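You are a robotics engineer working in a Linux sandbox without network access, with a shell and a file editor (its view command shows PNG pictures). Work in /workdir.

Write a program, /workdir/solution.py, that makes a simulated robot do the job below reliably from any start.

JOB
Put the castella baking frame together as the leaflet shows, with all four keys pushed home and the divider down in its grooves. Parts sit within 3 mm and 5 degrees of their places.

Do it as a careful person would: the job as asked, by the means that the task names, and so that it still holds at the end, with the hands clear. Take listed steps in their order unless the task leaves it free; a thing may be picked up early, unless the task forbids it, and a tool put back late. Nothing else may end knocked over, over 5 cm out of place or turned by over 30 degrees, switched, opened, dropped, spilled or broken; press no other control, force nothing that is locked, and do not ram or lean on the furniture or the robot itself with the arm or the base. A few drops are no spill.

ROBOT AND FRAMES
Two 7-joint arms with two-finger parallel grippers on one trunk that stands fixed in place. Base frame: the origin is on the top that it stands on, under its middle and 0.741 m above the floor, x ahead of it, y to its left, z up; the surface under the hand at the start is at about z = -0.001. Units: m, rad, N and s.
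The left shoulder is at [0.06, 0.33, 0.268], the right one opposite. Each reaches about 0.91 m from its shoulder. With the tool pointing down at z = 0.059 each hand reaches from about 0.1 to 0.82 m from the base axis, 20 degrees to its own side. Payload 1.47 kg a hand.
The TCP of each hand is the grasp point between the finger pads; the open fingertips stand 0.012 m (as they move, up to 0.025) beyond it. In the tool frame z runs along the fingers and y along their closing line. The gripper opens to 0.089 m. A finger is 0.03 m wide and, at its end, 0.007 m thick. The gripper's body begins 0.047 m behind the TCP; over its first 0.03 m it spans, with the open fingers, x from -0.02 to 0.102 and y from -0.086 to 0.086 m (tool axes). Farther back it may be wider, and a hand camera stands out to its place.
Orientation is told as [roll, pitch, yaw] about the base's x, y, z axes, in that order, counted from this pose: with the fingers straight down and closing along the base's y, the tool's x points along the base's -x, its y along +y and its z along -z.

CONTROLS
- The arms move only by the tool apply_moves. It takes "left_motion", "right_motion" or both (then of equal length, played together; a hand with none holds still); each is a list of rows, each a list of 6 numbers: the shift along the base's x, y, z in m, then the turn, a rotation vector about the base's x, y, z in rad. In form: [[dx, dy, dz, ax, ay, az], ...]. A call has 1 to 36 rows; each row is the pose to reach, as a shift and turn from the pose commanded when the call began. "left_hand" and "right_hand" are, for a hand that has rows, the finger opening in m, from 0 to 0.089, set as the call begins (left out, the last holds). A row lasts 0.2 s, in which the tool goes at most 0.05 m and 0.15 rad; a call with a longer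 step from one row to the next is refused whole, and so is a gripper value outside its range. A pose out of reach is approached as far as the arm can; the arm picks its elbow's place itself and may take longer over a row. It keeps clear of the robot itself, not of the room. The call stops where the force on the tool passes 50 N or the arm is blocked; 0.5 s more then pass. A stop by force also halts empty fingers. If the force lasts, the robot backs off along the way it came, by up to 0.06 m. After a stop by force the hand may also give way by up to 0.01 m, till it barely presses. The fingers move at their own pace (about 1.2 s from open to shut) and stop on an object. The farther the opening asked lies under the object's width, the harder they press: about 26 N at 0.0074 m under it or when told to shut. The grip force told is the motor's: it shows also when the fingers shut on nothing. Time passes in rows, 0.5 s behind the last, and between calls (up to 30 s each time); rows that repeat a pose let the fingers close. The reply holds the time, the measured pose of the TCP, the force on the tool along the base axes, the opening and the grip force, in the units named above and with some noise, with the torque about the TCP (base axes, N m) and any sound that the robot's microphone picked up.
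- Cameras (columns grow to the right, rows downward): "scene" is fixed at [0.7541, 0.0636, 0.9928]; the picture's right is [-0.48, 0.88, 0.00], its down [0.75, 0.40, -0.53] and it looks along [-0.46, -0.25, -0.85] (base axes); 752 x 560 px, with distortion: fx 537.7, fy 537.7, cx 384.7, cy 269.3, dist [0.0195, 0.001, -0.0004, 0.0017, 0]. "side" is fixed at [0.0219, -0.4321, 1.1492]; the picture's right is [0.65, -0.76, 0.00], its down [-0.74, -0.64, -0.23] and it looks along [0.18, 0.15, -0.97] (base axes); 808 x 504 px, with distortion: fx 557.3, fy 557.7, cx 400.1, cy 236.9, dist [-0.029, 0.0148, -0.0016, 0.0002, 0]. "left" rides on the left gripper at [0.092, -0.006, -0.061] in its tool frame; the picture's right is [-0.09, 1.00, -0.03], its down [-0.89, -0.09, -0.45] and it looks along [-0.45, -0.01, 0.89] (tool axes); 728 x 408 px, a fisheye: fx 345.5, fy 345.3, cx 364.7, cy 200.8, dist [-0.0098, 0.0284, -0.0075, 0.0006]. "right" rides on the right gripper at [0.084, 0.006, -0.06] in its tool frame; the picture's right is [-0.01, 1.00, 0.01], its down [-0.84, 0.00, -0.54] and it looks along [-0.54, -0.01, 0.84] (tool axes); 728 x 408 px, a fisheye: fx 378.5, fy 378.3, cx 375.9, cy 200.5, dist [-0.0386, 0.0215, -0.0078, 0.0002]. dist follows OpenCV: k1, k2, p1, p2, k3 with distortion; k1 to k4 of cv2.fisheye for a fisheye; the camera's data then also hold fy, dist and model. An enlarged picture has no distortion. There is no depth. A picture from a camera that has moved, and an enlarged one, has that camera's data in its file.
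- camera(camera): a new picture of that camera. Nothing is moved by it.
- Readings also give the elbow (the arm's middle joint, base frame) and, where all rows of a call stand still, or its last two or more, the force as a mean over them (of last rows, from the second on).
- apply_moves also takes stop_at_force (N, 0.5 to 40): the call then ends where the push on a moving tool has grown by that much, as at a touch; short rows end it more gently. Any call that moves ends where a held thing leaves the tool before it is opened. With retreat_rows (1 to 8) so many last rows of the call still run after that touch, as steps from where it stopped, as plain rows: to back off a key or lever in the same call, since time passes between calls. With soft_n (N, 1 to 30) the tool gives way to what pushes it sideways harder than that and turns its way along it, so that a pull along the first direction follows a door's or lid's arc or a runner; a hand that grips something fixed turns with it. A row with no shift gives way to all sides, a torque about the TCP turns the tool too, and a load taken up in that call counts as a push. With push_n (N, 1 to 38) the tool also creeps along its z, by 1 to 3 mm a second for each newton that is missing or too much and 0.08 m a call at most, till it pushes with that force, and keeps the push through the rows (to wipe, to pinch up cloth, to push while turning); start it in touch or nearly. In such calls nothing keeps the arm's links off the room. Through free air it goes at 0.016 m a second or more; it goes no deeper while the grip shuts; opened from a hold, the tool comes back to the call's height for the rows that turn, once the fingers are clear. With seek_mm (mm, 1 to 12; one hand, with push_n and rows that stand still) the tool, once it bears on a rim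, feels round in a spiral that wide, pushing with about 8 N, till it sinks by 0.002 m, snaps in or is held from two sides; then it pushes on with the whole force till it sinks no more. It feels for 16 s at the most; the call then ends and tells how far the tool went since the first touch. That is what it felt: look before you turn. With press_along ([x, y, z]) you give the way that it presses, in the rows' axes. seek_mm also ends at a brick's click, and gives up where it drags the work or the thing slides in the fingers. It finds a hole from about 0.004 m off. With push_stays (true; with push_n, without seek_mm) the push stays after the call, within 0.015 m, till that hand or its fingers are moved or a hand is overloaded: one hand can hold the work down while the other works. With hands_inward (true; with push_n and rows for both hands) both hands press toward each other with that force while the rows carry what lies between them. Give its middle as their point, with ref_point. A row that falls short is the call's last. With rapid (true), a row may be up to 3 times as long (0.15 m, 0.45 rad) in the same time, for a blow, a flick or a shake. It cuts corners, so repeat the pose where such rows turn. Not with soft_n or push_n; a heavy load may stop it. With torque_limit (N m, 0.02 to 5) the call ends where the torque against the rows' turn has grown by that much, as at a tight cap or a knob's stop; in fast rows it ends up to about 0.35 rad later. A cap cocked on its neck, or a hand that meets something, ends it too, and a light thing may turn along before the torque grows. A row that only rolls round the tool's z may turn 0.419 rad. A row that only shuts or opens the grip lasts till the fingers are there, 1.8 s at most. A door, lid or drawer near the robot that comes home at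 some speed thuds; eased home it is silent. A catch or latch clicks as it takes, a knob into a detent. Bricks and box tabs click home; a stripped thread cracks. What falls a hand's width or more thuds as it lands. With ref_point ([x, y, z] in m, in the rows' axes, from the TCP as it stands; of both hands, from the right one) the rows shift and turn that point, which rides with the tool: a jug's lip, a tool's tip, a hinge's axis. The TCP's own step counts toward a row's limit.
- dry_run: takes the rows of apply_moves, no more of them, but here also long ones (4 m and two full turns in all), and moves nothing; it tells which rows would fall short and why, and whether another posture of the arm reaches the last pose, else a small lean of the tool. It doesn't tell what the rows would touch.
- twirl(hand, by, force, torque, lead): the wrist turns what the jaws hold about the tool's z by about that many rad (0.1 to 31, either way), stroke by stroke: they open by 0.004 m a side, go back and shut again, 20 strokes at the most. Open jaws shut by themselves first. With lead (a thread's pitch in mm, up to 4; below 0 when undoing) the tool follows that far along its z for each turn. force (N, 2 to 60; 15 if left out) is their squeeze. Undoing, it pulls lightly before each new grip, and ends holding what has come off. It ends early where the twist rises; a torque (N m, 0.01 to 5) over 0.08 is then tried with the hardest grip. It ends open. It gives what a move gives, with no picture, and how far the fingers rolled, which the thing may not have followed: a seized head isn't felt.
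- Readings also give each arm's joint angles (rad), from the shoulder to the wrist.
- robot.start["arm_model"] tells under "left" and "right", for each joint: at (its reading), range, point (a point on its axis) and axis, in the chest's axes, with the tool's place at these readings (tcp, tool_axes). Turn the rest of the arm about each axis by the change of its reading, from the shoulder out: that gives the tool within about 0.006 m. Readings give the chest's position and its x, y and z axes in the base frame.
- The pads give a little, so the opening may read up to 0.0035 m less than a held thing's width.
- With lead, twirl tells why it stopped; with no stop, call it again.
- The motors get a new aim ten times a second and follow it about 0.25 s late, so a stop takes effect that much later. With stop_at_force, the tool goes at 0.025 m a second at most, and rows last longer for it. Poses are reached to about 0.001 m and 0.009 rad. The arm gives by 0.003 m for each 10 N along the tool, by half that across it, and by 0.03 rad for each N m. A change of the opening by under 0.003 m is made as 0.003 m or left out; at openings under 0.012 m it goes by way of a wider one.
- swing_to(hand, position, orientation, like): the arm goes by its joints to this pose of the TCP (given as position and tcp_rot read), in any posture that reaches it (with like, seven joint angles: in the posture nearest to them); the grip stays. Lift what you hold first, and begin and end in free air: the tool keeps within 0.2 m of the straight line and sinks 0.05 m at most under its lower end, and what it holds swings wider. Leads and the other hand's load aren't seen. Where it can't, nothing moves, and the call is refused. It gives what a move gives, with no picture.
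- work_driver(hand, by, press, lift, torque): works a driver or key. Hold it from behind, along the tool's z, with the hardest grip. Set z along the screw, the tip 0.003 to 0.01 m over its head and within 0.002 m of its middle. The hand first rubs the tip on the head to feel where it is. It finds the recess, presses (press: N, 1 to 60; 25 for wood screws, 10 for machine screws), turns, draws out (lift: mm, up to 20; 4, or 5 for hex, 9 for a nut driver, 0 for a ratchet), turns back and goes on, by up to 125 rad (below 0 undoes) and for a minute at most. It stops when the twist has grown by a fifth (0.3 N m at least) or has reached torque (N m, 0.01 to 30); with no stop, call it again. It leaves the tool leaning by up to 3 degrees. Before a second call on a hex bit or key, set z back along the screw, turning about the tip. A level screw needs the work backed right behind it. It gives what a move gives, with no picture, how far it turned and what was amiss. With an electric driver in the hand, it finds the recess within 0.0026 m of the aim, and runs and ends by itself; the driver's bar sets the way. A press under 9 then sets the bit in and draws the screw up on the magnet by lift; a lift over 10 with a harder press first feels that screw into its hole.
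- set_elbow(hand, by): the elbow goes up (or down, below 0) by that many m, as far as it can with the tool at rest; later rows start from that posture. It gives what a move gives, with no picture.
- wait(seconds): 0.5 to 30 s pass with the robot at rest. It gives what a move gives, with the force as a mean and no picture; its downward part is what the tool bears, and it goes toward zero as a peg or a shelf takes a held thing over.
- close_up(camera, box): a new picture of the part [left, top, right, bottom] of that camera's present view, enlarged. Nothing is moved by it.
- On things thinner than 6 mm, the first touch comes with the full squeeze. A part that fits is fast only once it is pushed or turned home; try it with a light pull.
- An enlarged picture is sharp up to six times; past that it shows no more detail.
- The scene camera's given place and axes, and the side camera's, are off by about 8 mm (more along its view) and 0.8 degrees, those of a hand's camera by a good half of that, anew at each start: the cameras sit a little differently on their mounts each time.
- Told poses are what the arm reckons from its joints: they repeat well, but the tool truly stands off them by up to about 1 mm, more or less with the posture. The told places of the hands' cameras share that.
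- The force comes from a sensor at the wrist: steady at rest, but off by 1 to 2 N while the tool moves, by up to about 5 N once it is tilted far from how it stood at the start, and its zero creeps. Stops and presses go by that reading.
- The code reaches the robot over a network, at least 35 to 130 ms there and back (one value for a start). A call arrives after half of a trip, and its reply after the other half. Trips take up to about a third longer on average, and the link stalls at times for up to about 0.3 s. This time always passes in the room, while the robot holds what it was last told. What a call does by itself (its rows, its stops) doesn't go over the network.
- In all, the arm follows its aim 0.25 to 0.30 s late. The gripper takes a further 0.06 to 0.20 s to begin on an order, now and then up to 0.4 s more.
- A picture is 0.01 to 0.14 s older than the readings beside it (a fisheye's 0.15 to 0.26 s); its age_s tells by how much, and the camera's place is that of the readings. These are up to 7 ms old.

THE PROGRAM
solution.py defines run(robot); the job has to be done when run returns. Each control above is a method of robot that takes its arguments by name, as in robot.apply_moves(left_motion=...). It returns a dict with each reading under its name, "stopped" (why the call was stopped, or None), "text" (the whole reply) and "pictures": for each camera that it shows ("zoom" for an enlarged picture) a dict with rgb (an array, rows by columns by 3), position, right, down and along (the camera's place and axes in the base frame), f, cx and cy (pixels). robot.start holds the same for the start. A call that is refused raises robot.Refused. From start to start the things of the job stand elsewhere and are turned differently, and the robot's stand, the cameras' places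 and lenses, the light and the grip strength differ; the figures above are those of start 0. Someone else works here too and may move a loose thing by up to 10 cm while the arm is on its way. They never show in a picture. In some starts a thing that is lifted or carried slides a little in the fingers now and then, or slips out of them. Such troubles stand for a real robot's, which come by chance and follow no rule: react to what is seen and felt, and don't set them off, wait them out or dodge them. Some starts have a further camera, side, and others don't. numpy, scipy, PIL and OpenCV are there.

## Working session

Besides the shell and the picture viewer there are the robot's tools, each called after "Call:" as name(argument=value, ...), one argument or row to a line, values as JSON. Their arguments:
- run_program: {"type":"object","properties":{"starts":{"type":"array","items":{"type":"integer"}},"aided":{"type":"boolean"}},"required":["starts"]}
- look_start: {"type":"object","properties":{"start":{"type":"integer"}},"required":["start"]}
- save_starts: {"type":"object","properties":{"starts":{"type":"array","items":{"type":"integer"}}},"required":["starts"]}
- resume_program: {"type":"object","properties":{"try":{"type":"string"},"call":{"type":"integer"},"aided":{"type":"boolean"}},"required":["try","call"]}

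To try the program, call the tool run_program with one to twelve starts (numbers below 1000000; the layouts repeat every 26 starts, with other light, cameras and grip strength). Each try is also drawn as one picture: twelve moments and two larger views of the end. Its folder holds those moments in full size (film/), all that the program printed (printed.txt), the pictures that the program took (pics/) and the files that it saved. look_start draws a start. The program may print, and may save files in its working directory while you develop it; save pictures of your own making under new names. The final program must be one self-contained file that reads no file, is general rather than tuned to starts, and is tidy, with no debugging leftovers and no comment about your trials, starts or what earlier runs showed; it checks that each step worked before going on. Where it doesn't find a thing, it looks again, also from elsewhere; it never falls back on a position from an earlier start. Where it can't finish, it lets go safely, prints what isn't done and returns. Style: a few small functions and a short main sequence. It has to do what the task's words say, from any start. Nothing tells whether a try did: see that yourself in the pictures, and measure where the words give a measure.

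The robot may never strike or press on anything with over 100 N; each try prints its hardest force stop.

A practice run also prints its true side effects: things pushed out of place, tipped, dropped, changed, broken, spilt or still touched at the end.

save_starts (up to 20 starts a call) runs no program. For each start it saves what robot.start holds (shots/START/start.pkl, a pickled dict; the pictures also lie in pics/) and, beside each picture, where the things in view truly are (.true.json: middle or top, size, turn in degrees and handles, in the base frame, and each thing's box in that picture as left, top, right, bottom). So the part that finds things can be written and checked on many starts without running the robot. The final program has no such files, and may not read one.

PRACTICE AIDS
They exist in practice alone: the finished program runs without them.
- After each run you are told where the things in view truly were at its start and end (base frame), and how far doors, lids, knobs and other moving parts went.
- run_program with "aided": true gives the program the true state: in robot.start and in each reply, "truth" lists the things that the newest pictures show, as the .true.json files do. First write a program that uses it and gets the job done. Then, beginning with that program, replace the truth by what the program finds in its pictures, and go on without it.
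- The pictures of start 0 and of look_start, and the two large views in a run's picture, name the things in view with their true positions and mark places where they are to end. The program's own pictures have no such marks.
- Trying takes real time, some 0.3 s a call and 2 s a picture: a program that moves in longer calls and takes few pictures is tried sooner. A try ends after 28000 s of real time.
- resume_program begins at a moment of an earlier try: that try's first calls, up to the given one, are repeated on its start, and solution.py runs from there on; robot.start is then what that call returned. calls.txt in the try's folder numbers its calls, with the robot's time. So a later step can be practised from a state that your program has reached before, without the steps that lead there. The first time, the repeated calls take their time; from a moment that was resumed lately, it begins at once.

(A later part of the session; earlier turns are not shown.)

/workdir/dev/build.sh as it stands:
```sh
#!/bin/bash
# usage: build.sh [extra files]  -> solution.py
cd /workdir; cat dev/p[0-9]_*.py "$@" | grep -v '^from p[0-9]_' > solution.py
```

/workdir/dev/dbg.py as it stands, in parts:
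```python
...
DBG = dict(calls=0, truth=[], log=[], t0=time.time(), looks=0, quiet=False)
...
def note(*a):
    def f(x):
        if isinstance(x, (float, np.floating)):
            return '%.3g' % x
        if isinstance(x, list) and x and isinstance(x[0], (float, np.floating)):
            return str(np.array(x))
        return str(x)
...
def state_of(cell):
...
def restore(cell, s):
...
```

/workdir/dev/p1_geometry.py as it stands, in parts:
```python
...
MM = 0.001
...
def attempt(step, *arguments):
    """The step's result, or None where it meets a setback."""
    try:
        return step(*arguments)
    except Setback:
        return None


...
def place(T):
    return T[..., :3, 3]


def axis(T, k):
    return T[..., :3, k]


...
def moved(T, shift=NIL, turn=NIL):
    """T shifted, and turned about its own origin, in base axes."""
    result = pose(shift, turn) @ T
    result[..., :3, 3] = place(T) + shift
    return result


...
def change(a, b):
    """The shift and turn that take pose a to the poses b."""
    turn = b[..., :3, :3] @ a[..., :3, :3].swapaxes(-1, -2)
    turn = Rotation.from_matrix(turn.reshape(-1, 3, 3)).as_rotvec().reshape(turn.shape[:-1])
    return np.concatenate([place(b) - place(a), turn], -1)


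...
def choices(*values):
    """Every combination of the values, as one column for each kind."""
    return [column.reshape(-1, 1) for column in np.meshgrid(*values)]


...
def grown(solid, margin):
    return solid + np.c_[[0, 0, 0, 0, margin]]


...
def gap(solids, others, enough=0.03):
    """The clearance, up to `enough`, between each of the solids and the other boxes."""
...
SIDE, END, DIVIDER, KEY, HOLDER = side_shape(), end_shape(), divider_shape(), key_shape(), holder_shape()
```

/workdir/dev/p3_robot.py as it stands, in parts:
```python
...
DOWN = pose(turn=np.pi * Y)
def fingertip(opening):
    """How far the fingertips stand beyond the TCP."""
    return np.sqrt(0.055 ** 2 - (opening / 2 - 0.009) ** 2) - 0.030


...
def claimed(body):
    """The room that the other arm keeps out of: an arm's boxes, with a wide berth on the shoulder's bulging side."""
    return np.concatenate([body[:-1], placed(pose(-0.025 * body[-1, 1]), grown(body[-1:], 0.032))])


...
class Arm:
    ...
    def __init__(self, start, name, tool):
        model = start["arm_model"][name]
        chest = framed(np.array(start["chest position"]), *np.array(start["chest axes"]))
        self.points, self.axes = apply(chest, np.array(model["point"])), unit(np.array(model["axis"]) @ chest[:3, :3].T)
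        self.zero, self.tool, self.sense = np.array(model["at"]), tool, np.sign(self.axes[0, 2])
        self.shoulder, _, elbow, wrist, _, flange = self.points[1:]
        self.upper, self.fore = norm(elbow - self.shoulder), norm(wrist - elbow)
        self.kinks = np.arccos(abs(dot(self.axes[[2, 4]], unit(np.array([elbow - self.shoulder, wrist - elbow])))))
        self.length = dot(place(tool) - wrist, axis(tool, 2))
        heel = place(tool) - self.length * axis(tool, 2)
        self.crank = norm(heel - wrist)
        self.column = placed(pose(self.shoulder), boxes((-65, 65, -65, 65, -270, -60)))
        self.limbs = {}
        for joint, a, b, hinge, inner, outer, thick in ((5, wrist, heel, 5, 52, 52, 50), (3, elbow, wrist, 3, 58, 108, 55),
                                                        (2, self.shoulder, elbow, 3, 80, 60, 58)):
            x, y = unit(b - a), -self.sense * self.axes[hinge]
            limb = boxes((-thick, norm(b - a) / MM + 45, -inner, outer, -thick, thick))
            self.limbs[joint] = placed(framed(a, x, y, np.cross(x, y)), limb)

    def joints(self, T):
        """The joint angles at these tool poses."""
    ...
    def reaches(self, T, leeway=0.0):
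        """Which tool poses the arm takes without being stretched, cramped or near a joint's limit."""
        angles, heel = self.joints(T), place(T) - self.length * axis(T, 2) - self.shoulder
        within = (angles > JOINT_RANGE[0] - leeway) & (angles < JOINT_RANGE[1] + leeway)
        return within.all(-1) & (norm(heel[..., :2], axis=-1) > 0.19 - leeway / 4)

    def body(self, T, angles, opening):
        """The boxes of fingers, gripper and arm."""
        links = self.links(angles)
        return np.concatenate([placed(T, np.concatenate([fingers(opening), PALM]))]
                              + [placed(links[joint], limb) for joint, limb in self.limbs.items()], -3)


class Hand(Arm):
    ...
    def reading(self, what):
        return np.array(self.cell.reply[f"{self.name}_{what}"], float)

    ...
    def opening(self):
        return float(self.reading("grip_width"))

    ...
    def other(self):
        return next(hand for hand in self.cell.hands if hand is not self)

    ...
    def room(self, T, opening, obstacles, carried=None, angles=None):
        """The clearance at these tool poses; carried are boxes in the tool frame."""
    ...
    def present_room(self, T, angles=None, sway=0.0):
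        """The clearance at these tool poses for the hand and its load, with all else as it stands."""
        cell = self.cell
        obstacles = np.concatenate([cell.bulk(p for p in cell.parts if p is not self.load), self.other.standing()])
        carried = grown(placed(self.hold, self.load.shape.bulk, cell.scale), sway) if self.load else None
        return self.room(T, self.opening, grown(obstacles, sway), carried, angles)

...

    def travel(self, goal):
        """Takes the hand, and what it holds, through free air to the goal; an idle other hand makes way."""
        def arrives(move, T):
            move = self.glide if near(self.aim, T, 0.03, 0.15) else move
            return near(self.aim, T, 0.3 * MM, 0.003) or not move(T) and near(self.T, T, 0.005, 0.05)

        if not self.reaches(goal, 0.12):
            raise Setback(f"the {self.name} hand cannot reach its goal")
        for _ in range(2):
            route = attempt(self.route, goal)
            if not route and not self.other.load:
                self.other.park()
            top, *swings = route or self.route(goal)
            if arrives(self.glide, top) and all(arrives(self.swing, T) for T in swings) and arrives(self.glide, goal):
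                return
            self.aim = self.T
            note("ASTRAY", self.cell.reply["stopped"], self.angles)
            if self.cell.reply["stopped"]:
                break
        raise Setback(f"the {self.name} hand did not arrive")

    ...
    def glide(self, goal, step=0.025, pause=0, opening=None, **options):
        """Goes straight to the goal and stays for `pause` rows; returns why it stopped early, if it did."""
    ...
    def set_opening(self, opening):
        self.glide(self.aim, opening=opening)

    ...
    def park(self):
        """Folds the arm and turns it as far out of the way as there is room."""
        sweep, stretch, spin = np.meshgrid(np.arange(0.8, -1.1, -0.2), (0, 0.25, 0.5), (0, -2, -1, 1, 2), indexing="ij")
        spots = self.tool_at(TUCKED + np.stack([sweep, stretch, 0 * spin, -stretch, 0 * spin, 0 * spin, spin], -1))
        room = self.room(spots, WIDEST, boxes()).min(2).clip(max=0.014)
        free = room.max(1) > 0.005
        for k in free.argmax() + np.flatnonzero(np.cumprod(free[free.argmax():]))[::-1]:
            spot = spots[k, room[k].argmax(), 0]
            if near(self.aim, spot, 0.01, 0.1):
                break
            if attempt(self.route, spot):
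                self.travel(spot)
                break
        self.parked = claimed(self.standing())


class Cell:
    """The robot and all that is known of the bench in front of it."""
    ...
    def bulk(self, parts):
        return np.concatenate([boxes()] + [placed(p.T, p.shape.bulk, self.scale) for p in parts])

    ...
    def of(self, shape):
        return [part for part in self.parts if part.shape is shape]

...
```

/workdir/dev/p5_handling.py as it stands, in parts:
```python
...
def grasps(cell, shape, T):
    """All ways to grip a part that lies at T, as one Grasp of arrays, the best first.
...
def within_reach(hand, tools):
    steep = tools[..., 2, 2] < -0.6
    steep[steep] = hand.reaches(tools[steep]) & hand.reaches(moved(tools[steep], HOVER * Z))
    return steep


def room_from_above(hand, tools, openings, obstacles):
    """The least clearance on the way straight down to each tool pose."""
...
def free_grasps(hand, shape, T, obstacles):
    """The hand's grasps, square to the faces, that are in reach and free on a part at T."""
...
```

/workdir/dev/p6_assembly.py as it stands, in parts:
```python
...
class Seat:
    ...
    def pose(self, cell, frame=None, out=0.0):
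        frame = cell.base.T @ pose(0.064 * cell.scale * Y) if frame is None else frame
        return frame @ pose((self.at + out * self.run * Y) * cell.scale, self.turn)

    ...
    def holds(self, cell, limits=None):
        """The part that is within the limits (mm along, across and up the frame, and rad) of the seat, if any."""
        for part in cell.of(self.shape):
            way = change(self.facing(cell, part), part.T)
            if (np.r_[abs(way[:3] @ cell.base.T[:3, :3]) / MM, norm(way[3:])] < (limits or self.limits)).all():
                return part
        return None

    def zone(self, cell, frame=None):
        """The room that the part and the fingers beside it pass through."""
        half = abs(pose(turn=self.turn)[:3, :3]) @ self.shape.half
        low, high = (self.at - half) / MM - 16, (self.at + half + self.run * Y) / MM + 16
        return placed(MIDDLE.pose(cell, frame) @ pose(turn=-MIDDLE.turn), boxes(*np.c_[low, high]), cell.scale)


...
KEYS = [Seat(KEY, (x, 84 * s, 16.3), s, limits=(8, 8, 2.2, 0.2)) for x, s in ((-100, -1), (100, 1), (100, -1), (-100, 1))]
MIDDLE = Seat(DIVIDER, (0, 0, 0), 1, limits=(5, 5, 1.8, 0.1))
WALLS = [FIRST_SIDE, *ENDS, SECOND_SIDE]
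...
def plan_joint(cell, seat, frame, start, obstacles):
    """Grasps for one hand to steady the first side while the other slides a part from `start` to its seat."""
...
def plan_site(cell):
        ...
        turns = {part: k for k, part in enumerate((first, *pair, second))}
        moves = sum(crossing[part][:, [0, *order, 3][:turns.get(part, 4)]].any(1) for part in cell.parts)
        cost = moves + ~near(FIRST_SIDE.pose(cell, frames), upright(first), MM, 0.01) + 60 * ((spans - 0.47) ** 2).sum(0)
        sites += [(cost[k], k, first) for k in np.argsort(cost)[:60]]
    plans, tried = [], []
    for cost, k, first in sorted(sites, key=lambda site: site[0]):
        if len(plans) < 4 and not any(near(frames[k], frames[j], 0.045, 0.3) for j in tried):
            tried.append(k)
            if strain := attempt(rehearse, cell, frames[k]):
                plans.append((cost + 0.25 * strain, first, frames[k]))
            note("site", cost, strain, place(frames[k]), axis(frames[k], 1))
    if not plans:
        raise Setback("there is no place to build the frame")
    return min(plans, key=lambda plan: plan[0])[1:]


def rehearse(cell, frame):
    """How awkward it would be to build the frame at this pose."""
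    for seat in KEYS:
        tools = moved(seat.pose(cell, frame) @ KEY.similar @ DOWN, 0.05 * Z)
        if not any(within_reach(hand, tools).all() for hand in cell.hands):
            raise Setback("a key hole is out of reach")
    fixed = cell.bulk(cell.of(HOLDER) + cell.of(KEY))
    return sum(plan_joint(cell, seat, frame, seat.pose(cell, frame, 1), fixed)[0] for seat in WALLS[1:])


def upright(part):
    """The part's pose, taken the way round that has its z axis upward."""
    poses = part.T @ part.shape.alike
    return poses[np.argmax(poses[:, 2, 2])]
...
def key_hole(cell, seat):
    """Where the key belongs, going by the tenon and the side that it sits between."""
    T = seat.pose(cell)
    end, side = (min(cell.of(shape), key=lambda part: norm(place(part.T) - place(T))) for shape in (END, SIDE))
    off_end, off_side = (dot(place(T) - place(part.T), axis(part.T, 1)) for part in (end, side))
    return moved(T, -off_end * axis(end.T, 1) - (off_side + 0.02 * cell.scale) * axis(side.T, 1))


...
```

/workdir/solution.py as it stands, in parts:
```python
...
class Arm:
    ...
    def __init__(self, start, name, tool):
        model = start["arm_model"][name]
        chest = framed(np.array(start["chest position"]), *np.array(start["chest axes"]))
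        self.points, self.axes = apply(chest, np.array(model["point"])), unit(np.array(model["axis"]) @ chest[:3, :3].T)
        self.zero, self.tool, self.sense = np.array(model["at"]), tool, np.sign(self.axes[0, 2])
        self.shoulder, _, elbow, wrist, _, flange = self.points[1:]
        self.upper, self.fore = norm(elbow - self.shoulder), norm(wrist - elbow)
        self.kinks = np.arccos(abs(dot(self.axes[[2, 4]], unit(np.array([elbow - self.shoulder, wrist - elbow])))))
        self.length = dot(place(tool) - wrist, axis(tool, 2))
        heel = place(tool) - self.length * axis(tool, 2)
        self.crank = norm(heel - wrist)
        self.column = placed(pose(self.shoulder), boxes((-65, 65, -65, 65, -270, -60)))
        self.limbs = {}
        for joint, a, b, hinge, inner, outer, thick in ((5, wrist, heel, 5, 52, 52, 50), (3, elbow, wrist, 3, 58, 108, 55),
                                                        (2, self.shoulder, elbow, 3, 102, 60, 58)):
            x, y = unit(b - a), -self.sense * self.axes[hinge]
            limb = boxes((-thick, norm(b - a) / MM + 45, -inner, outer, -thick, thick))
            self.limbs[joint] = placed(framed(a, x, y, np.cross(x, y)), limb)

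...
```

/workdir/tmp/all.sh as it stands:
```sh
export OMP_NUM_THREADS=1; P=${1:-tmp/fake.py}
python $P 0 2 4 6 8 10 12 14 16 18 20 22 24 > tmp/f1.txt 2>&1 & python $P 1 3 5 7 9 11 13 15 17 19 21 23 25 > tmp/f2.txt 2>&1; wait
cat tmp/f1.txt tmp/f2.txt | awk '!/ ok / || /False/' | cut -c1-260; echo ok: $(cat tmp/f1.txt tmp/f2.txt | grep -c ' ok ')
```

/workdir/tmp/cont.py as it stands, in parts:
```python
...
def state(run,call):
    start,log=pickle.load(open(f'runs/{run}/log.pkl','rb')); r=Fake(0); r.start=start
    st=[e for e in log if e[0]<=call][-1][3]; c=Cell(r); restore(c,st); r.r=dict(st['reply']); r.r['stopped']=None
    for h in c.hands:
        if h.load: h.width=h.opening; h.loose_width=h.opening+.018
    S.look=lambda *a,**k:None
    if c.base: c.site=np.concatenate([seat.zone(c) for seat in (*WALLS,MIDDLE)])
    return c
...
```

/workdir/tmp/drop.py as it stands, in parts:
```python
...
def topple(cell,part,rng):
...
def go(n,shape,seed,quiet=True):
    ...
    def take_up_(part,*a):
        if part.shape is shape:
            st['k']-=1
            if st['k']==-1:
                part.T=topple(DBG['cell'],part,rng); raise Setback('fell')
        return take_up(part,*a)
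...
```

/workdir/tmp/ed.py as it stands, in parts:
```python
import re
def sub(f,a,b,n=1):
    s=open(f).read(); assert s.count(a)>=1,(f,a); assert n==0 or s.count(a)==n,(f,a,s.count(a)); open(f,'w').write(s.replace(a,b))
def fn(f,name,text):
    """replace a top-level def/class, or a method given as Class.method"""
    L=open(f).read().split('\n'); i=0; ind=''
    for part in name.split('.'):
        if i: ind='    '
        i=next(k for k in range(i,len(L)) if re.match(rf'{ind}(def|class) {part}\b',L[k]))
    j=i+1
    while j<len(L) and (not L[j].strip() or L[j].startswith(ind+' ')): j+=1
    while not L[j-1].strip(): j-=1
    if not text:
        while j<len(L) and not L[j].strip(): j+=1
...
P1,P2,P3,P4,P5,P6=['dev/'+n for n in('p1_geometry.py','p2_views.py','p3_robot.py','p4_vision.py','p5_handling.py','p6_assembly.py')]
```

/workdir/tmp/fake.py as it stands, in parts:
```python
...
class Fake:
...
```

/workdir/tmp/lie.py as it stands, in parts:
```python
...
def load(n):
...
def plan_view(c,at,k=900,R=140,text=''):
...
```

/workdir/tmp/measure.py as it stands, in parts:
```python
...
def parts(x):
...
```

```bash
cd /workdir; cat > tmp/e.py <<'E'
from ed import *
sub(P3,"(2, self.shoulder, elbow, 3, 80, 60, 58)","(2, self.shoulder, elbow, 3, 102, 60, 58)")
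sub(P3,"pose(-0.025 * body[-1, 1]), grown(body[-1:], 0.032)","pose(-0.015 * body[-1, 1]), grown(body[-1:], 0.02)")
sub(P3,"(0, 0.25, 0.5), (0, -2","(0, 0.25, 0.5, 0.75), (0, -2")
E
PYTHONPATH=$PYTHONPATH:tmp python tmp/e.py; python tmp/cont.py 021_start6 143 | tail -3;  python tmp/cont.py 021_start6 56 | tail -12; grep -h "pushed\|seated" runs/021_start*/notes.txt | cut -c1-100 | head -40
```

```text
#164 lift divider left 1.31 0.0281 [0.   0.   0.03] [ 0.  0. -1.]
#171 grip divider 0.00811 0.0101 [-0.2  0.   0.1]
#175 set down [ 0.  0. -0.  0.  0. -0.]
the right hand has no clear way
right [1.3  0.46 0.   1.95 0.27 0.7  0.14] [ 0.86  0.07  0.    2.38  0.    0.69 -2.57] [0.18 0.21 0.07] [ 0.34 -0.01  0.1 ] [-0.2   0.13  0.    1.44  0.    1.57  0.  ]
0 0 0.5 trunk -3 27 30 30 30 30 30 30 30 30 30 30 30 30 30 30 box 15
0 0 0.5 parts 30 30 30 4 -25 -42 -38 -33 -33 -30 -26 -24 -3 23 30 30 box 15
0 1 0.5 trunk -3 30 30 30 30 30 30 30 30 30 30 30 30 30 30 30 box 15
0 -1 0.5 trunk -3 30 30 30 30 30 30 30 30 30 30 30 30 30 30 30 box 15
0.08 0 0.5 trunk -3 30 30 30 30 30 30 30 30 30 30 30 30 30 30 30 box 15
0.08 1 0.5 trunk -3 30 30 30 30 30 30 30 30 30 30 30 30 30 30 30 box 15
0.08 -1 0.5 trunk -3 30 30 30 30 30 30 30 30 30 30 30 30 30 30 30 box 15
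0.15 0 0.5 other 1 15 30 30 30 30 30 30 30 30 30 30 30 30 30 30 box 12
0.15 1 0.5 other 1 28 30 30 30 30 30 30 30 30 30 30 30 30 30 30 box 12
0.15 -1 0.5 other 1 9 19 30 30 25 30 30 30 30 30 30 30 30 30 30 box 12
#202 pushed [ 1.41  0.08  0.82  1.35 -2.86  1.11] [-1.2  1.2  6.7]
#206 seated [  1.09  -0.1    0.22 -11.29 -16.09 -26.01]
#222 pushed [ 0.48 -1.32  0.72  5.52 -1.78  1.66] [-0.7  1.5  7. ]
#226 seated [ -0.29  -0.69   0.43   1.45   2.87 -24.52]
#242 pushed [ 1.19 -0.41  0.75 -0.16 -3.21  0.05] [-0.9  1.9  6.7]
#246 seated [  1.22  -0.24   0.03 -12.59 -28.4  -20.95]
#266 pushed [ 1.03  0.09  1.17  2.44 -0.4   3.79] [-2.  -1.9  8. ]
#270 seated [  0.49  -0.23   0.65  17.28  -1.64 -19.59]
#288 pushed [ 1.   -0.85  0.29  0.86  3.32 -3.68] [-0.9  0.2  5.1]
#292 seated [ 0.32 -0.57  0.19  0.41 -3.18 -3.67]
#203 pushed [ 0.72  0.32  1.17  3.39 -1.17 -2.18] [-1.   2.3  6.3]
#207 seated [  0.47   0.04  -0.17 -11.6   -3.21  -5.  ]
#224 pushed [ 0.14 -0.92  0.21  1.84 -0.83  2.89] [-0.9  1.7  6.4]
#228 seated [-0.42  0.06  0.09 11.33  1.    6.35]
#247 pushed [ 0.64 -0.27  0.97 -4.49  1.88  2.04] [-1.2  3.6  8.5]
#251 seated [-0.52  0.56 -0.17  1.73  2.82 25.7 ]
#270 pushed [ 0.28 -0.09  0.42  2.74  4.39  1.34] [-3.   0.3  7.3]
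#274 seated [  0.39  -0.49  -0.27   0.61  -0.59 -43.51]
#324 pushed [ 0.34 -0.67 -0.12 -5.7  -0.94  4.36] [-1.6  2.   5.2]
#328 seated [ 0.04 -0.75  0.26 -6.51 -8.22 -4.75]
#209 pushed [ 0.93 -0.07  0.2   0.99  1.86 -0.92] [-1.7  0.9  7.3]
#213 seated [ 0.66  0.41  0.01  6.28 -0.36 14.81]
#231 pushed [ 0.23  0.03  0.25  1.22  1.04 -5.23] [-1.3  0.8  5.8]
#235 seated [ 0.18  0.24 -0.02  8.6   4.28 -5.57]
#253 pushed [ 0.12 -0.69  0.16 -1.97 -1.44 -0.41] [-0.9  0.9  4.9]
#257 seated [-0.11  0.23 -0.17  7.71 -7.38 -3.66]
#275 pushed [ 0.62 -0.94  0.46 -2.74  3.74  2.46] [-3.   1.2  7.5]
#279 seated [-0.34  0.51 -0.33 18.39  0.56 12.  ]
#298 pushed [ 0.61 -0.53  5.07 -2.64 -9.8  -2.23] [-0.6  0.5  0.7]
#302 seated [ 0.04 -0.11  0.15 -5.31 -2.54 -3.92]
#232 pushed [ 0.65 -0.68  0.43 -3.83 -0.84  1.22] [-0.8  1.2  4.9]
#236 seated [  0.32  -0.84  -0.25 -22.78   7.63   8.72]
#253 pushed [-0.2  -1.85  0.94 -0.18  3.   -1.6 ] [-1.8  1.1  7.2]
#257 seated [ 0.45 -0.68 -0.02 -7.45 -7.69 14.43]
#273 pushed [ 1.48 -0.16  1.37 -1.15 -4.42 -1.22] [-0.6  1.   8.2]
#277 seated [ 0.65  0.21 -0.21  5.31  9.92  2.78]
#294 pushed [ 0.26 -1.07  0.84  2.3  -1.49  4.12] [-1.4  1.6  7.8]
#298 seated [  0.89  -0.14  -0.02   6.52 -21.89  12.27]
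#316 pushed [ 0.46 -0.81  0.06  1.85  0.99  3.34] [-1.3  1.   6.9]
#320 seated [-0.49  0.13  0.38 -2.    6.6   6.43]Traceback (most recent call last):
  File "/workdir/tmp/cont.py", line 34, in <module>
    rest(state(sys.argv[1],int(sys.argv[2])))
    ~~~~^^^^^^^^^^^^^^^^^^^^^^^^^^^^^^^^^^^^^
  File "/workdir/tmp/cont.py", line 13, in rest
    find_frame(c); lay_first_side(c); join(c,ENDS); join(c,[SECOND_SIDE]); insert_keys(c); insert_divider(c)
                                                                           ~~~~~~~~~~~^^^
  File "/tmp/sol_6583.py", line 1706, in insert_keys
    hand, goal = fetch(cell, sorted(stuck or spare, key=ease), holes)
                 ~~~~~^^^^^^^^^^^^^^^^^^^^^^^^^^^^^^^^^^^^^^^^^^^^^^^
  File "/tmp/sol_6583.py", line 1544, in fetch
    raise Setback(f"there is no way to get the {parts[0].shape.name} to its place")
S.Setback: there is no way to get the key to its place
```

```bash
cd /workdir; cat tmp/why.py; cat tmp/lie.py; cat tmp/whyd.py; python tmp/cont.py 021_start6 143 2>&1 | grep -E "lift|site|hand over"
```

```text
from fake import *
orig=Hand.travel
def travel(h,goal):
    try: return orig(h,goal)
    except Setback as e:
        c=h.cell; print(e,*[f.name for f in traceback.extract_stack()[3:]])
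        for nm,T in (('from',h.aim),('to',goal)):
            print(h.name,nm,place(T),axis(T,2),h.joints(T),'room',h.present_room(T[None])/MM,'board',place(inv(c.board)@T))
        print('other',place(h.other.T),axis(h.other.T,2),'angles',h.angles)
        for height in (.12,.2,.37):
            ends=np.array([h.aim,goal]); tops=moved(ends,Z*(height-place(ends)[:,2:]).clip(0)); A=np.linspace(*h.joints(tops),12); B=h.body(h.tool_at(A),A,h.opening)
            if h.load: B=np.concatenate([B,placed(h.tool_at(A)@h.hold,h.load.shape.bulk,c.scale)],1)
            for nm,O in dict(leaf=c.furniture[:1],pillar=c.furniture[1:2],wall=c.furniture[2:],trunk=TRUNK,ground=c.ground,other=h.other.standing(),parts=c.bulk(p for p in c.parts if p is not h.load)).items():
                g=gap(B,O) if len(O) else np.ones(1)
                if g.min()<.004: print('  ',height,nm,(g/MM).round(), gap(B[g.argmin()][:,None],O).argmin())
        sys.exit()
Hand.travel=travel; S.note=lambda *a:0
trial(int(sys.argv[1]),False)
from drop import *
def load(n):
    f=Fake(n); c=Cell(f); s,c.site=pickle.load(open(f'tmp/st/{n}.pkl','rb')); restore(c,s); f.r=dict(c.reply); return c
def plan_view(c,at,k=900,R=140,text=''):
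    im=np.full((2*R,2*R,3),255,np.uint8)
    for B,col in [(c.ground[:1],(190,235,190)),(c.furniture[:1],(200,200,200)),(TRUNK,(90,90,90)),*((h.column,(90,90,90)) for h in c.hands),*((c.bulk([p])[::-1],(0,0,200) if p.shape is KEY else (80,160,220)) for p in sorted(c.parts,key=lambda p:p.shape is KEY))]:
        for b in B:
            P=b[3]+(np.array(list(itertools.product((-1,1),repeat=3)))*b[4])@b[:3]-at
            h=cv2.convexHull((R-P[:,1::-1]*k).astype(np.int32)); cv2.fillPoly(im,[h],col); cv2.polylines(im,[h],True,(0,0,0))
    cv2.putText(im,text,(3,15),0,.45,(255,0,0),1); cv2.rectangle(im,(0,0),(2*R-1,2*R-1),0); return im
if __name__=='__main__':
    ims=[]; tot=0
    for n in range(26):
        c=load(n); rng=np.random.default_rng(n); key=c.of(KEY)[rng.integers(4)]; key.T=topple(c,key,rng)
        holes=np.array([key_hole(c,s) for s in KEYS]); others=c.bulk(p for p in c.parts if p is not key)
        if not attempt(plan_carry,c,key,key.T,holes) and not attempt(plan_hand_over,c,key,key.T,holes):
            ims.append(plan_view(c,place(key.T),text=f'{n} {key.T[2,:3].round()} {[len(free_grasps(h,KEY,key.T,others).cost) for h in c.hands]}'))
    while len(ims)%6: ims.append(ims[0]*0)
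    cv2.imwrite('tmp/a.jpg',np.vstack([np.hstack(ims[i:i+6]) for i in range(0,len(ims),6)]))
from drop import *
orig=Hand.travel
def travel(h,goal):
    try: return orig(h,goal)
    except Setback as e:
        c=h.cell; print(e,*[f.name for f in traceback.extract_stack()[3:]])
        for nm,T in (('from',h.aim),('to',goal)):
            print(h.name,nm,place(T),axis(T,2),h.joints(T),'room',h.present_room(T[None])/MM,'board',place(inv(c.board)@T))
        print('other',place(h.other.T),axis(h.other.T,2),'angles',h.angles)
        for height in (.12,.2,.37):
            ends=np.array([h.aim,goal]); tops=moved(ends,Z*(height-place(ends)[:,2:]).clip(0)); A=np.linspace(*h.joints(tops),12); B=h.body(h.tool_at(A),A,h.opening)
            if h.load: B=np.concatenate([B,placed(h.tool_at(A)@h.hold,h.load.shape.bulk,c.scale)],1)
            for nm,O in dict(leaf=c.furniture[:1],pillar=c.furniture[1:2],wall=c.furniture[2:],trunk=TRUNK,ground=c.ground,other=h.other.standing(),parts=c.bulk(p for p in c.parts if p is not h.load)).items():
                g=gap(B,O) if len(O) else np.ones(1)
                if g.min()<.004: print('  ',height,nm,(g/MM).round(), gap(B[g.argmin()][:,None],O).argmin())
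        sys.exit()
Hand.travel=travel; S.note=lambda *a:0
go(int(sys.argv[1]),eval(sys.argv[2]),int(sys.argv[3]),False)
#0 site 0.353 22.7 [0.38 0.08 0.04] [-0.28  0.96  0.  ]
#0 site 1.49 25.1 [0.33 0.06 0.04] [-0.28  0.96  0.  ]
#0 site 1.62 22.1 [0.44 0.09 0.04] [-0.28  0.96  0.  ]
#0 site 1.9 23.8 [0.27 0.04 0.04] [-0.28  0.96  0.  ]
#0 lift short end right 2.39 0.0362 [0.04 0.   0.03] [ 0.  0. -1.]
#42 lift short end left 1.79 0.0362 [0.   0.   0.03] [ 0.  0. -1.]
#78 lift long side right 2.62 0.0362 [0.01 0.   0.02] [-0.52  0.   -0.85]
#114 lift key left 3.43 0.0402 [ 0.   -0.01  0.05] [ 0.    0.3  -0.96]
#130 lift key left 3.43 0.0402 [ 0.   -0.01  0.05] [ 0.    0.3  -0.96]
#147 lift key left 3.43 0.0402 [ 0.   -0.01  0.05] [ 0.    0.3  -0.96]
#164 lift divider left 1.31 0.0281 [0.   0.   0.03] [ 0.  0. -1.]
```

```bash
cd /workdir; cat > tmp/e.py <<'E'
from cont import *
from lie import plan_view
c=state('021_start6',143); DBG['quiet']=True
attempt(rest,c)
seat=[s for s in KEYS if not s.holds(c)][0]; key=[k for k in c.of(KEY) if all(k is not s.holds(c) for s in KEYS)][0]
G=key_hole(c,seat); print(place(key.T),axis(key.T,0),place(G),axis(G,0))
every=grasps(c,KEY,key.T); others=c.bulk(p for p in c.parts if p is not key)
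for h in c.hands:
    a=within_reach(h,key.T@every.approach); b=within_reach(h,G@every.approach)
    print(h.name,a.sum(),b.sum(),(a&b).sum())
    if a.any():
        print(np.unique(np.c_[axis(key.T@every.approach[a],2),axis(key.T@every.approach[a],0)].round(1),axis=0))
        k=a&b
        print((room_from_above(h,(key.T@every.approach)[k],every.opening[k],others)/MM).round()[:30])
        print((room_from_above(h,(G@every.approach)[k],every.opening[k],others)/MM).round()[:30])
        T=(G@every.approach)[a][0]; print(h.joints(T), (gap(h.body(T,h.joints(T),.04)[:,None],c.furniture)/MM).round())
    print(len(free_grasps(h,KEY,key.T,others).cost),len(free_grasps(h,KEY,G,others).cost))
E
PYTHONPATH=$PYTHONPATH:tmp python tmp/e.py
```

```text
[0.75 0.39 0.05] [ 0.09 -1.   -0.  ] [0.26 0.13 0.06] [-0.28  0.96  0.  ]
left 60 189 48
[[ 0.  -0.3 -1.  -0.1  1.  -0.3]
 [ 0.  -0.3 -1.   0.1 -1.   0.3]
 [ 0.  -0.  -1.  -0.1  1.   0. ]
 [ 0.  -0.  -1.   0.1 -1.  -0. ]
 [ 0.  -0.  -1.   1.   0.1 -0. ]
 [-0.   0.3 -1.  -0.1  1.   0.3]
 [-0.   0.3 -1.   0.1 -1.  -0.3]
 [ 0.3  0.  -1.   1.   0.1  0.3]]
[ 2.  2.  2.  2. -5. -5.  2.  2.  2. -5. -5.  2.  2.  2.  2.  2.  9. -5. -5.  2.  2.  2. -5. -5.  9. -5. -5.  2.  2.  2.]
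[-65. -65. -65. -65. -29. -29. -65. -65. -65. -29. -29. -65. -65. -65. -65. -65. -46. -31. -31. -65. -65. -65. -29. -29. -46. -31. -31. -65. -65. -65.]
[ 0.78 -0.42 -0.    2.85 -0.    0.72 -0.5 ] [ 30.  30.  30.  30.  30.  30.  30.  30.  30.  30.  30.  30.  30. -65. -17.]
48 9
right 0 252 0
0 136
```

```bash
cd /workdir; cat > tmp/e.py <<'E'
from ed import *
fn(P6,'rehearse','''
def rehearse(cell, frame):
    """How awkward it would be to build the frame at this pose."""
    holes, keys = np.array([seat.pose(cell, frame) for seat in KEYS]), np.array([key.T for key in cell.of(KEY)])
    approaches, served = grasps(cell, KEY, holes[0]).approach, False
    for hand in cell.hands:
        takes, puts = (within_reach(hand, poses[:, None] @ approaches) for poses in (keys, holes))
        puts[puts] = hand.room((holes[:, None] @ approaches)[puts], 0.04, hand.other.parked) > 0.01
        served |= (takes | np.c_[[key.fallen for key in cell.of(KEY)]]) @ puts.T
    fixed = cell.bulk(cell.of(HOLDER) + cell.of(KEY))
    joints = [plan_joint(cell, seat, frame, seat.pose(cell, frame, 1), fixed)[0] for seat in WALLS[1:]]
    return sum(joints) + 2 * ((~served).sum(0) ** 2).sum()
''')
sub(P3,'''            route = attempt(self.route, goal)
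            if not route and not self.other.load:
                self.other.park()
            top, *swings = route or self.route(goal)
''','''            top, *swings = self.find_way(goal)
''')
sub(P3,'''    def travel(self, goal):
        """Takes the hand, and what it holds, through free air to the goal; an idle other hand makes way."""
''','''    def find_way(self, goal):
        """A route to the goal; where there is none, an idle other hand makes way and this one edges out of its corner."""
        route = attempt(self.route, goal)
        if not route and not self.other.load:
            self.other.park()
            route = attempt(self.route, goal)
        if not route and self.present_room(self.aim) > -0.008:
            steps = moved(self.aim, np.hstack(choices((0, -0.025, 0.025), (0, -0.025, 0.025), 0.025)))
            self.glide(steps[np.argmax(self.present_room(steps) + self.reaches(steps, 0.12))], stop_at_force=6)
        return route or self.route(goal)

    def travel(self, goal):
        """Takes the hand, and what it holds, through free air to the goal."""
''')
s=open('tmp/drop.py').read()
s=s.replace("part.T=topple(DBG['cell'],part,rng); raise","part.T=topple(DBG['cell'],part,rng); os.makedirs('/tmp/fell',exist_ok=True); pickle.dump((state_of(DBG['cell']),DBG['cell'].site,DBG['cell'].parts.index(part)),open(f'/tmp/fell/{shape.name[0]}_{seed}_{n}.pkl','wb')); raise")
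open('tmp/drop.py','w').write(s)
E
PYTHONPATH=$PYTHONPATH:tmp python tmp/e.py;  bash tmp/all.sh; SH=END,SIDE bash tmp/all.sh tmp/drop.py
```

```text
ok: 26
short end 0 2 RECOVERED Setback: fell. | Setback: there is no way to get the short end to its place. calls 255 {None: 31, 'carry': 6, True: 10} cpu 27
long side 0 8 Setback: fell. | Setback: there is no way to get the long side to its place. calls 18 {None: 2, 'carry': 1} cpu 20
long side 0 24 Setback: fell. | Setback: there is no way to get the long side to its place. calls 82 {None: 14, 'carry': 3} cpu 15
long side 0 5 Setback: fell. | Setback: there is no way to get the long side to its place. calls 84 {None: 14, 'carry': 3} cpu 12
short end 0 15 Setback: fell. | Setback: there is no way to get the short end to its place. calls 53 {None: 8, 'carry': 2} cpu 24
short end 0 17 Setback: fell. | Setback: there is no way to get the short end to its place. calls 31 {None: 4, 'carry': 2} cpu 31
ok: 46
```

```bash
cd /workdir; cat > tmp/fell.py <<'E'
from lie import *
def fell(name):
    n=int(name.split('_')[-1]); f=Fake(n); c=Cell(f); s,c.site,k=pickle.load(open(f'/tmp/fell/{name}.pkl','rb')); restore(c,s); f.r=dict(c.reply); S.look=lambda *a,**k:None; return c,c.parts[k]
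if __name__=='__main__':
    ims=[]
    for name in sys.argv[1:]:
        c,p=fell(name); others=c.bulk(q for q in c.parts if q is not p)
        ims.append(plan_view(c,place(p.T),600,160,text=f'{name} {place(p.T)[:2]} {[len(free_grasps(h,p.shape,p.T,others).cost) for h in c.hands]}'))
    while len(ims)%5: ims.append(ims[0]*0)
    cv2.imwrite('tmp/a.jpg',np.vstack([np.hstack(ims[i:i+5]) for i in range(0,len(ims),5)]))
E
python tmp/fell.py s_0_2 l_0_8 l_0_24 l_0_5 s_0_15 s_0_17; grep -n camera runs/021_start7/calls.txt | sed -n 50,62p
```

```text
195:195 362.2 s camera
196:196 362.3 s camera
199:199 379.1 s camera
201:201 382.8 s camera
203:203 385.8 s camera
205:205 388.2 s camera
210:210 398.2 s camera
212:212 401.6 s camera
214:214 404.4 s camera
216:216 407.2 s camera
219:219 411.7 s camera
220:220 411.8 s camera
223:223 429.0 s camera
```

View /workdir/tmp/a.jpg

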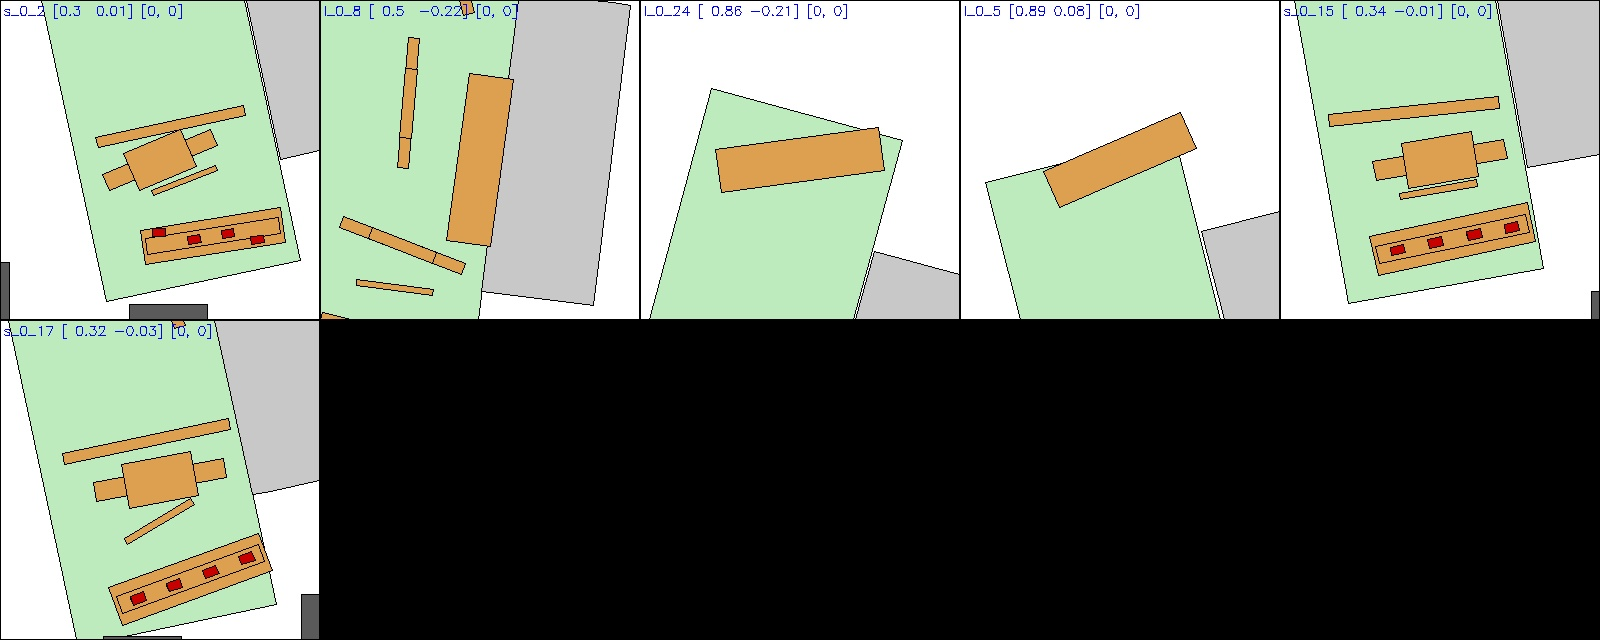

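```bash
cd /workdir; cat > dev/res.py <<'E'


def resumed(robot, folder, call):
    start, log = pickle.load(open(f'/workdir/runs/{folder}/log.pkl', 'rb'))
    now, robot.start = robot.start, start
    robot.robot.start = start
    cell = Cell(robot)
    restore(cell, [e for e in log if e[0] <= call][-1][3])
    cell.reply = now
    for h in cell.hands:
        if h.load:
            h.width, h.loose_width = h.opening, h.opening + 0.018
    if cell.base:
        cell.site = np.concatenate([seat.zone(cell) for seat in (*WALLS, MIDDLE)])
    DBG['calls'] = call
    return cell
E
cat > dev/x7.py <<'E'


def _run(robot):
    cell = resumed(robot, '021_start7', 196)
    part = [p for p in cell.of(SIDE) if p.fallen][0]
    hand = cell.hands[1]
    hand.set_opening(0)
    for force, lean, shift in ((4, 0.75, -0.04 * X), (8, 0.75, -0.04 * X), (15, 0.75, -0.04 * X), (8, 0.6, 0.04 * Y), (8, 0.6, -0.06 * X), (8, 0, -0.05 * X), (15, 0, -0.05 * X), (8, 0, 0.05 * Y)):
        top = place(part.T) + Z * 0.009
        tool = pose(top + Z * 0.015 * np.sin(lean), -lean * Y) @ DOWN @ pose(-Z * fingertip(0))
        if not hand.reaches(tool):
            tool = tool @ pose(turn=np.pi * Z)
        hand.travel(moved(tool, 0.03 * Z))
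        hand.glide(moved(tool, -0.01 * Z), 0.003, stop_at_force=3)
        note('touch', change(tool, hand.T) / MM, hand.reading('ft_force'))
        a = hand.aim
        hand.glide(moved(hand.aim, shift), 0.003, push_n=force, press_along=[0, 0, -1])
        note('dragged', change(a, hand.T) / MM, hand.reading('ft_force'), cell.reply['text'][:300].replace('\n', '|'))
        hand.aim = hand.T
        hand.glide(moved(hand.aim, 0.05 * Z))
        note('up', change(hand.aim, hand.T) / MM)
        robot.camera(camera='right')
        t = min([t for t in DBG['truth'] if 'long' in t['name']], key=lambda t: t['centre'][2])
        print(force, lean, shift, 'moved', (t['centre'] - place(part.T)) / MM, t['yaw'])
        part.T = moved(part.T, t['centre'] - place(part.T))
E
dev/build.sh dev/dbg.py dev/res.py dev/x7.py
```

```text
(no output)
```

Call:
resume_program(
  try="021_start7",
  call=196,
  aided=true,
)

```text
start 7: the program ran to its end; ended at 363 s after 1 calls; force stops 0; side effects: none; picture: runs/022_start7/film.png
truly, at the start (base frame, m): long frame side middle [0.491, -0.199, 0.036], turned 3.0 degrees; short frame end middle [0.276, -0.152, 0.036], turned -16.0 degrees; long frame side middle [0.83, -0.316, 0.036], turned 111.0 degrees; loaf divider middle [0.238, -0.137, 0.036], turned 152.0 degrees; frame key middle [0.09, -0.207, 0.05], turned -20.0 degrees; frame key middle [0.109, -0.154, 0.05], turned -20.0 degrees; short frame end middle [0.493, -0.282, 0.036], turned -67.0 degrees; frame key middle [0.128, -0.1, 0.05], turned -20.0 degrees; frame key middle [0.147, -0.047, 0.05], turned -20.0 degrees; leaflet middle [0.383, -0.445, 0.124], turned 165.0 degrees; green prep board middle [0.486, -0.177, -0.003], turned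 167.0 degrees; bag sealer power button middle [0.289, -0.832, 0.131], slid to -0.0 (shut 0.0, open 0.004)
truly, at the end (base frame, m): long frame side middle [0.438, -0.032, 0.036], turned 166.0 degrees; short frame end middle [0.332, -0.068, 0.036], turned -14.0 degrees; long frame side middle [0.871, -0.276, 0.012], turned 122.0 degrees; loaf divider middle [0.238, -0.137, 0.036], turned 152.0 degrees; frame key middle [0.09, -0.207, 0.05], turned -20.0 degrees; frame key middle [0.109, -0.154, 0.05], turned -20.0 degrees; short frame end middle [0.515, -0.113, 0.036], turned 166.0 degrees; frame key middle [0.128, -0.1, 0.05], turned -20.0 degrees; frame key middle [0.147, -0.047, 0.05], turned -20.0 degrees; leaflet middle [0.383, -0.445, 0.124], turned 165.0 degrees; bag sealer power button middle [0.289, -0.832, 0.131], slid to -0.0 (shut 0.0, open 0.004); open biscuit bag middle [0.059, -0.735, 0.111], turned -122.0 degrees; bag sealer arm middle [0.282, -0.968, 0.25], turned to -0.0 degrees (shut 0.0, open 24.0)
truly, parts that move: bag sealer power button slides from 0 (shut) to 4 (open) mm: -0 at the start, -0 to -0 on the way, -0 at the end; bag sealer arm turns from 0 (shut) to 24 (open) degrees: -0 at the start, -0 to -0 on the way, -0 at the end
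Traceback (most recent call last):
  File "solution.py", line 1853, in run
    _run(Spy(robot))
    ~~~~^^^^^^^^^^^^
  File "solution.py", line 1888, in _run
    hand.travel(moved(tool, 0.03 * Z))
    ~~~~~~~~~~~^^^^^^^^^^^^^^^^^^^^^^^
  File "solution.py", line 602, in travel
    raise Setback(f"the {self.name} hand cannot reach its goal")
<run_path>.Setback: the right hand cannot reach its goal
calls 197 pictures 0 real 454 cpu 1
```

```bash
cd /workdir; cat > tmp/e.py <<'E'
from cont import *
c=state('021_start7',196); h=c.hands[1]
for x in (.95,.91,.87,.83,.79,.75):
  print(x,[(l,bool(h.reaches(T:=pose([x,-.276,.03],-l*Y)@DOWN@pose(-Z*.024))),*h.joints(T)[[3,5]].round(2).tolist()) for l in (.2,.35,.5,.65)])
E
PYTHONPATH=$PYTHONPATH:tmp python tmp/e.py
```

```text
0.95 [(0.2, False, 0.4, 1.16), (0.35, False, 0.4, 0.98), (0.5, False, 0.4, 0.8), (0.65, False, 0.4, 0.6)]
0.91 [(0.2, False, 0.4, 1.16), (0.35, False, 0.4, 0.98), (0.5, False, 0.4, 0.79), (0.65, False, 0.86, 0.38)]
0.87 [(0.2, False, 0.4, 1.17), (0.35, False, 0.49, 0.94), (0.5, False, 1.03, 0.5), (0.65, False, 1.24, 0.2)]
0.83 [(0.2, False, 0.64, 1.06), (0.35, False, 1.11, 0.66), (0.5, False, 1.35, 0.36), (0.65, False, 1.51, 0.09)]
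0.79 [(0.2, False, 1.15, 0.83), (0.35, False, 1.41, 0.52), (0.5, False, 1.59, 0.24), (0.65, False, 1.72, 0.07)]
0.75 [(0.2, False, 1.43, 0.7), (0.35, False, 1.64, 0.42), (0.5, False, 1.79, 0.15), (0.65, False, 1.91, 0.14)]
```

```bash
cd /workdir; sed -i 's/((4, 0.75, -0.04 \* X), (8, 0.75, -0.04 \* X), (15, 0.75, -0.04 \* X), (8, 0.6, 0.04 \* Y), (8, 0.6, -0.06 \* X), (8, 0, -0.05 \* X), (15, 0, -0.05 \* X), (8, 0, 0.05 \* Y))/((4, 0, -0.02 * X), (8, 0, -0.02 * X), (15, 0, -0.02 * X), (8, 0, 0.04 * Y), (8, 0, -0.04 * X), (8, 0, -0.05 * X), (15, 0, -0.05 * X), (8, 0, 0.05 * Y))/' dev/x7.py
python - <<'E'
s=open('/workdir/dev/x7.py').read()
a=s.index('        tool = pose(top'); b=s.index('        hand.travel')
s=s[:a]+'''        for lean in np.arange(0, 0.7, 0.05):
            tool = pose(top + Z * 0.015 * np.sin(lean), -lean * Y) @ DOWN @ pose(-Z * fingertip(0), np.pi * Z)
            if hand.reaches(tool):
                break
'''+s[b:]
open('/workdir/dev/x7.py','w').write(s)
E
dev/build.sh dev/dbg.py dev/res.py dev/x7.py
```

```text
(no output)
```

Call:
resume_program(
  try="021_start7",
  call=196,
  aided=true,
)

```text
start 7: the program ran to its end; ended at 441 s after 45 calls; force stops 0; side effects: none; picture: runs/023_start7/film.png
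truly, at the start (base frame, m): long frame side middle [0.491, -0.199, 0.036], turned 3.0 degrees; short frame end middle [0.276, -0.152, 0.036], turned -16.0 degrees; long frame side middle [0.83, -0.316, 0.036], turned 111.0 degrees; loaf divider middle [0.238, -0.137, 0.036], turned 152.0 degrees; frame key middle [0.09, -0.207, 0.05], turned -20.0 degrees; frame key middle [0.109, -0.154, 0.05], turned -20.0 degrees; short frame end middle [0.493, -0.282, 0.036], turned -67.0 degrees; frame key middle [0.128, -0.1, 0.05], turned -20.0 degrees; frame key middle [0.147, -0.047, 0.05], turned -20.0 degrees; leaflet middle [0.383, -0.445, 0.124], turned 165.0 degrees; green prep board middle [0.486, -0.177, -0.003], turned 167.0 degrees; bag sealer power button middle [0.289, -0.832, 0.131], slid to -0.0 (shut 0.0, open 0.004)
truly, at the end (base frame, m): long frame side middle [0.438, -0.032, 0.036], turned 166.0 degrees; short frame end middle [0.332, -0.068, 0.036], turned -14.0 degrees; long frame side middle [0.83, -0.182, 0.012], turned 164.0 degrees; loaf divider middle [0.238, -0.137, 0.036], turned 152.0 degrees; frame key middle [0.09, -0.207, 0.05], turned -20.0 degrees; frame key middle [0.109, -0.154, 0.05], turned -20.0 degrees; short frame end middle [0.515, -0.113, 0.036], turned 166.0 degrees; frame key middle [0.128, -0.1, 0.05], turned -20.0 degrees; frame key middle [0.147, -0.047, 0.05], turned -20.0 degrees; green prep board middle [0.485, -0.177, -0.003], turned 167.0 degrees
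truly, parts that move: bag sealer power button slides from 0 (shut) to 4 (open) mm: -0 at the start, -0 to -0 on the way, -0 at the end; bag sealer arm turns from 0 (shut) to 24 (open) degrees: -0 at the start, -0 to -0 on the way, -0 at the end
4 0.4 [-0.02 -0.   -0.  ] moved [-15.15  -0.14   0.43] 126.0
8 0.35000000000000003 [-0.02 -0.   -0.  ] moved [-12.   1.   0.] 133.0
15 0.30000000000000004 [-0.02 -0.   -0.  ] moved [-16.   3.   0.] 146.0
8 0.25 [0.   0.04 0.  ] moved [ 2. 41.  0.] 152.0
8 0.25 [-0.04 -0.   -0.  ] moved [-1.  0.  0.] 153.0
8 0.25 [-0.05 -0.   -0.  ] moved [ 0. -1.  0.] 153.0
15 0.25 [-0.05 -0.   -0.  ] moved [-1.  0.  0.] 154.0
8 0.25 [0.   0.05 0.  ] moved [ 3. 50.  0.] 164.0
calls 241 pictures 8 real 150 cpu 1
```

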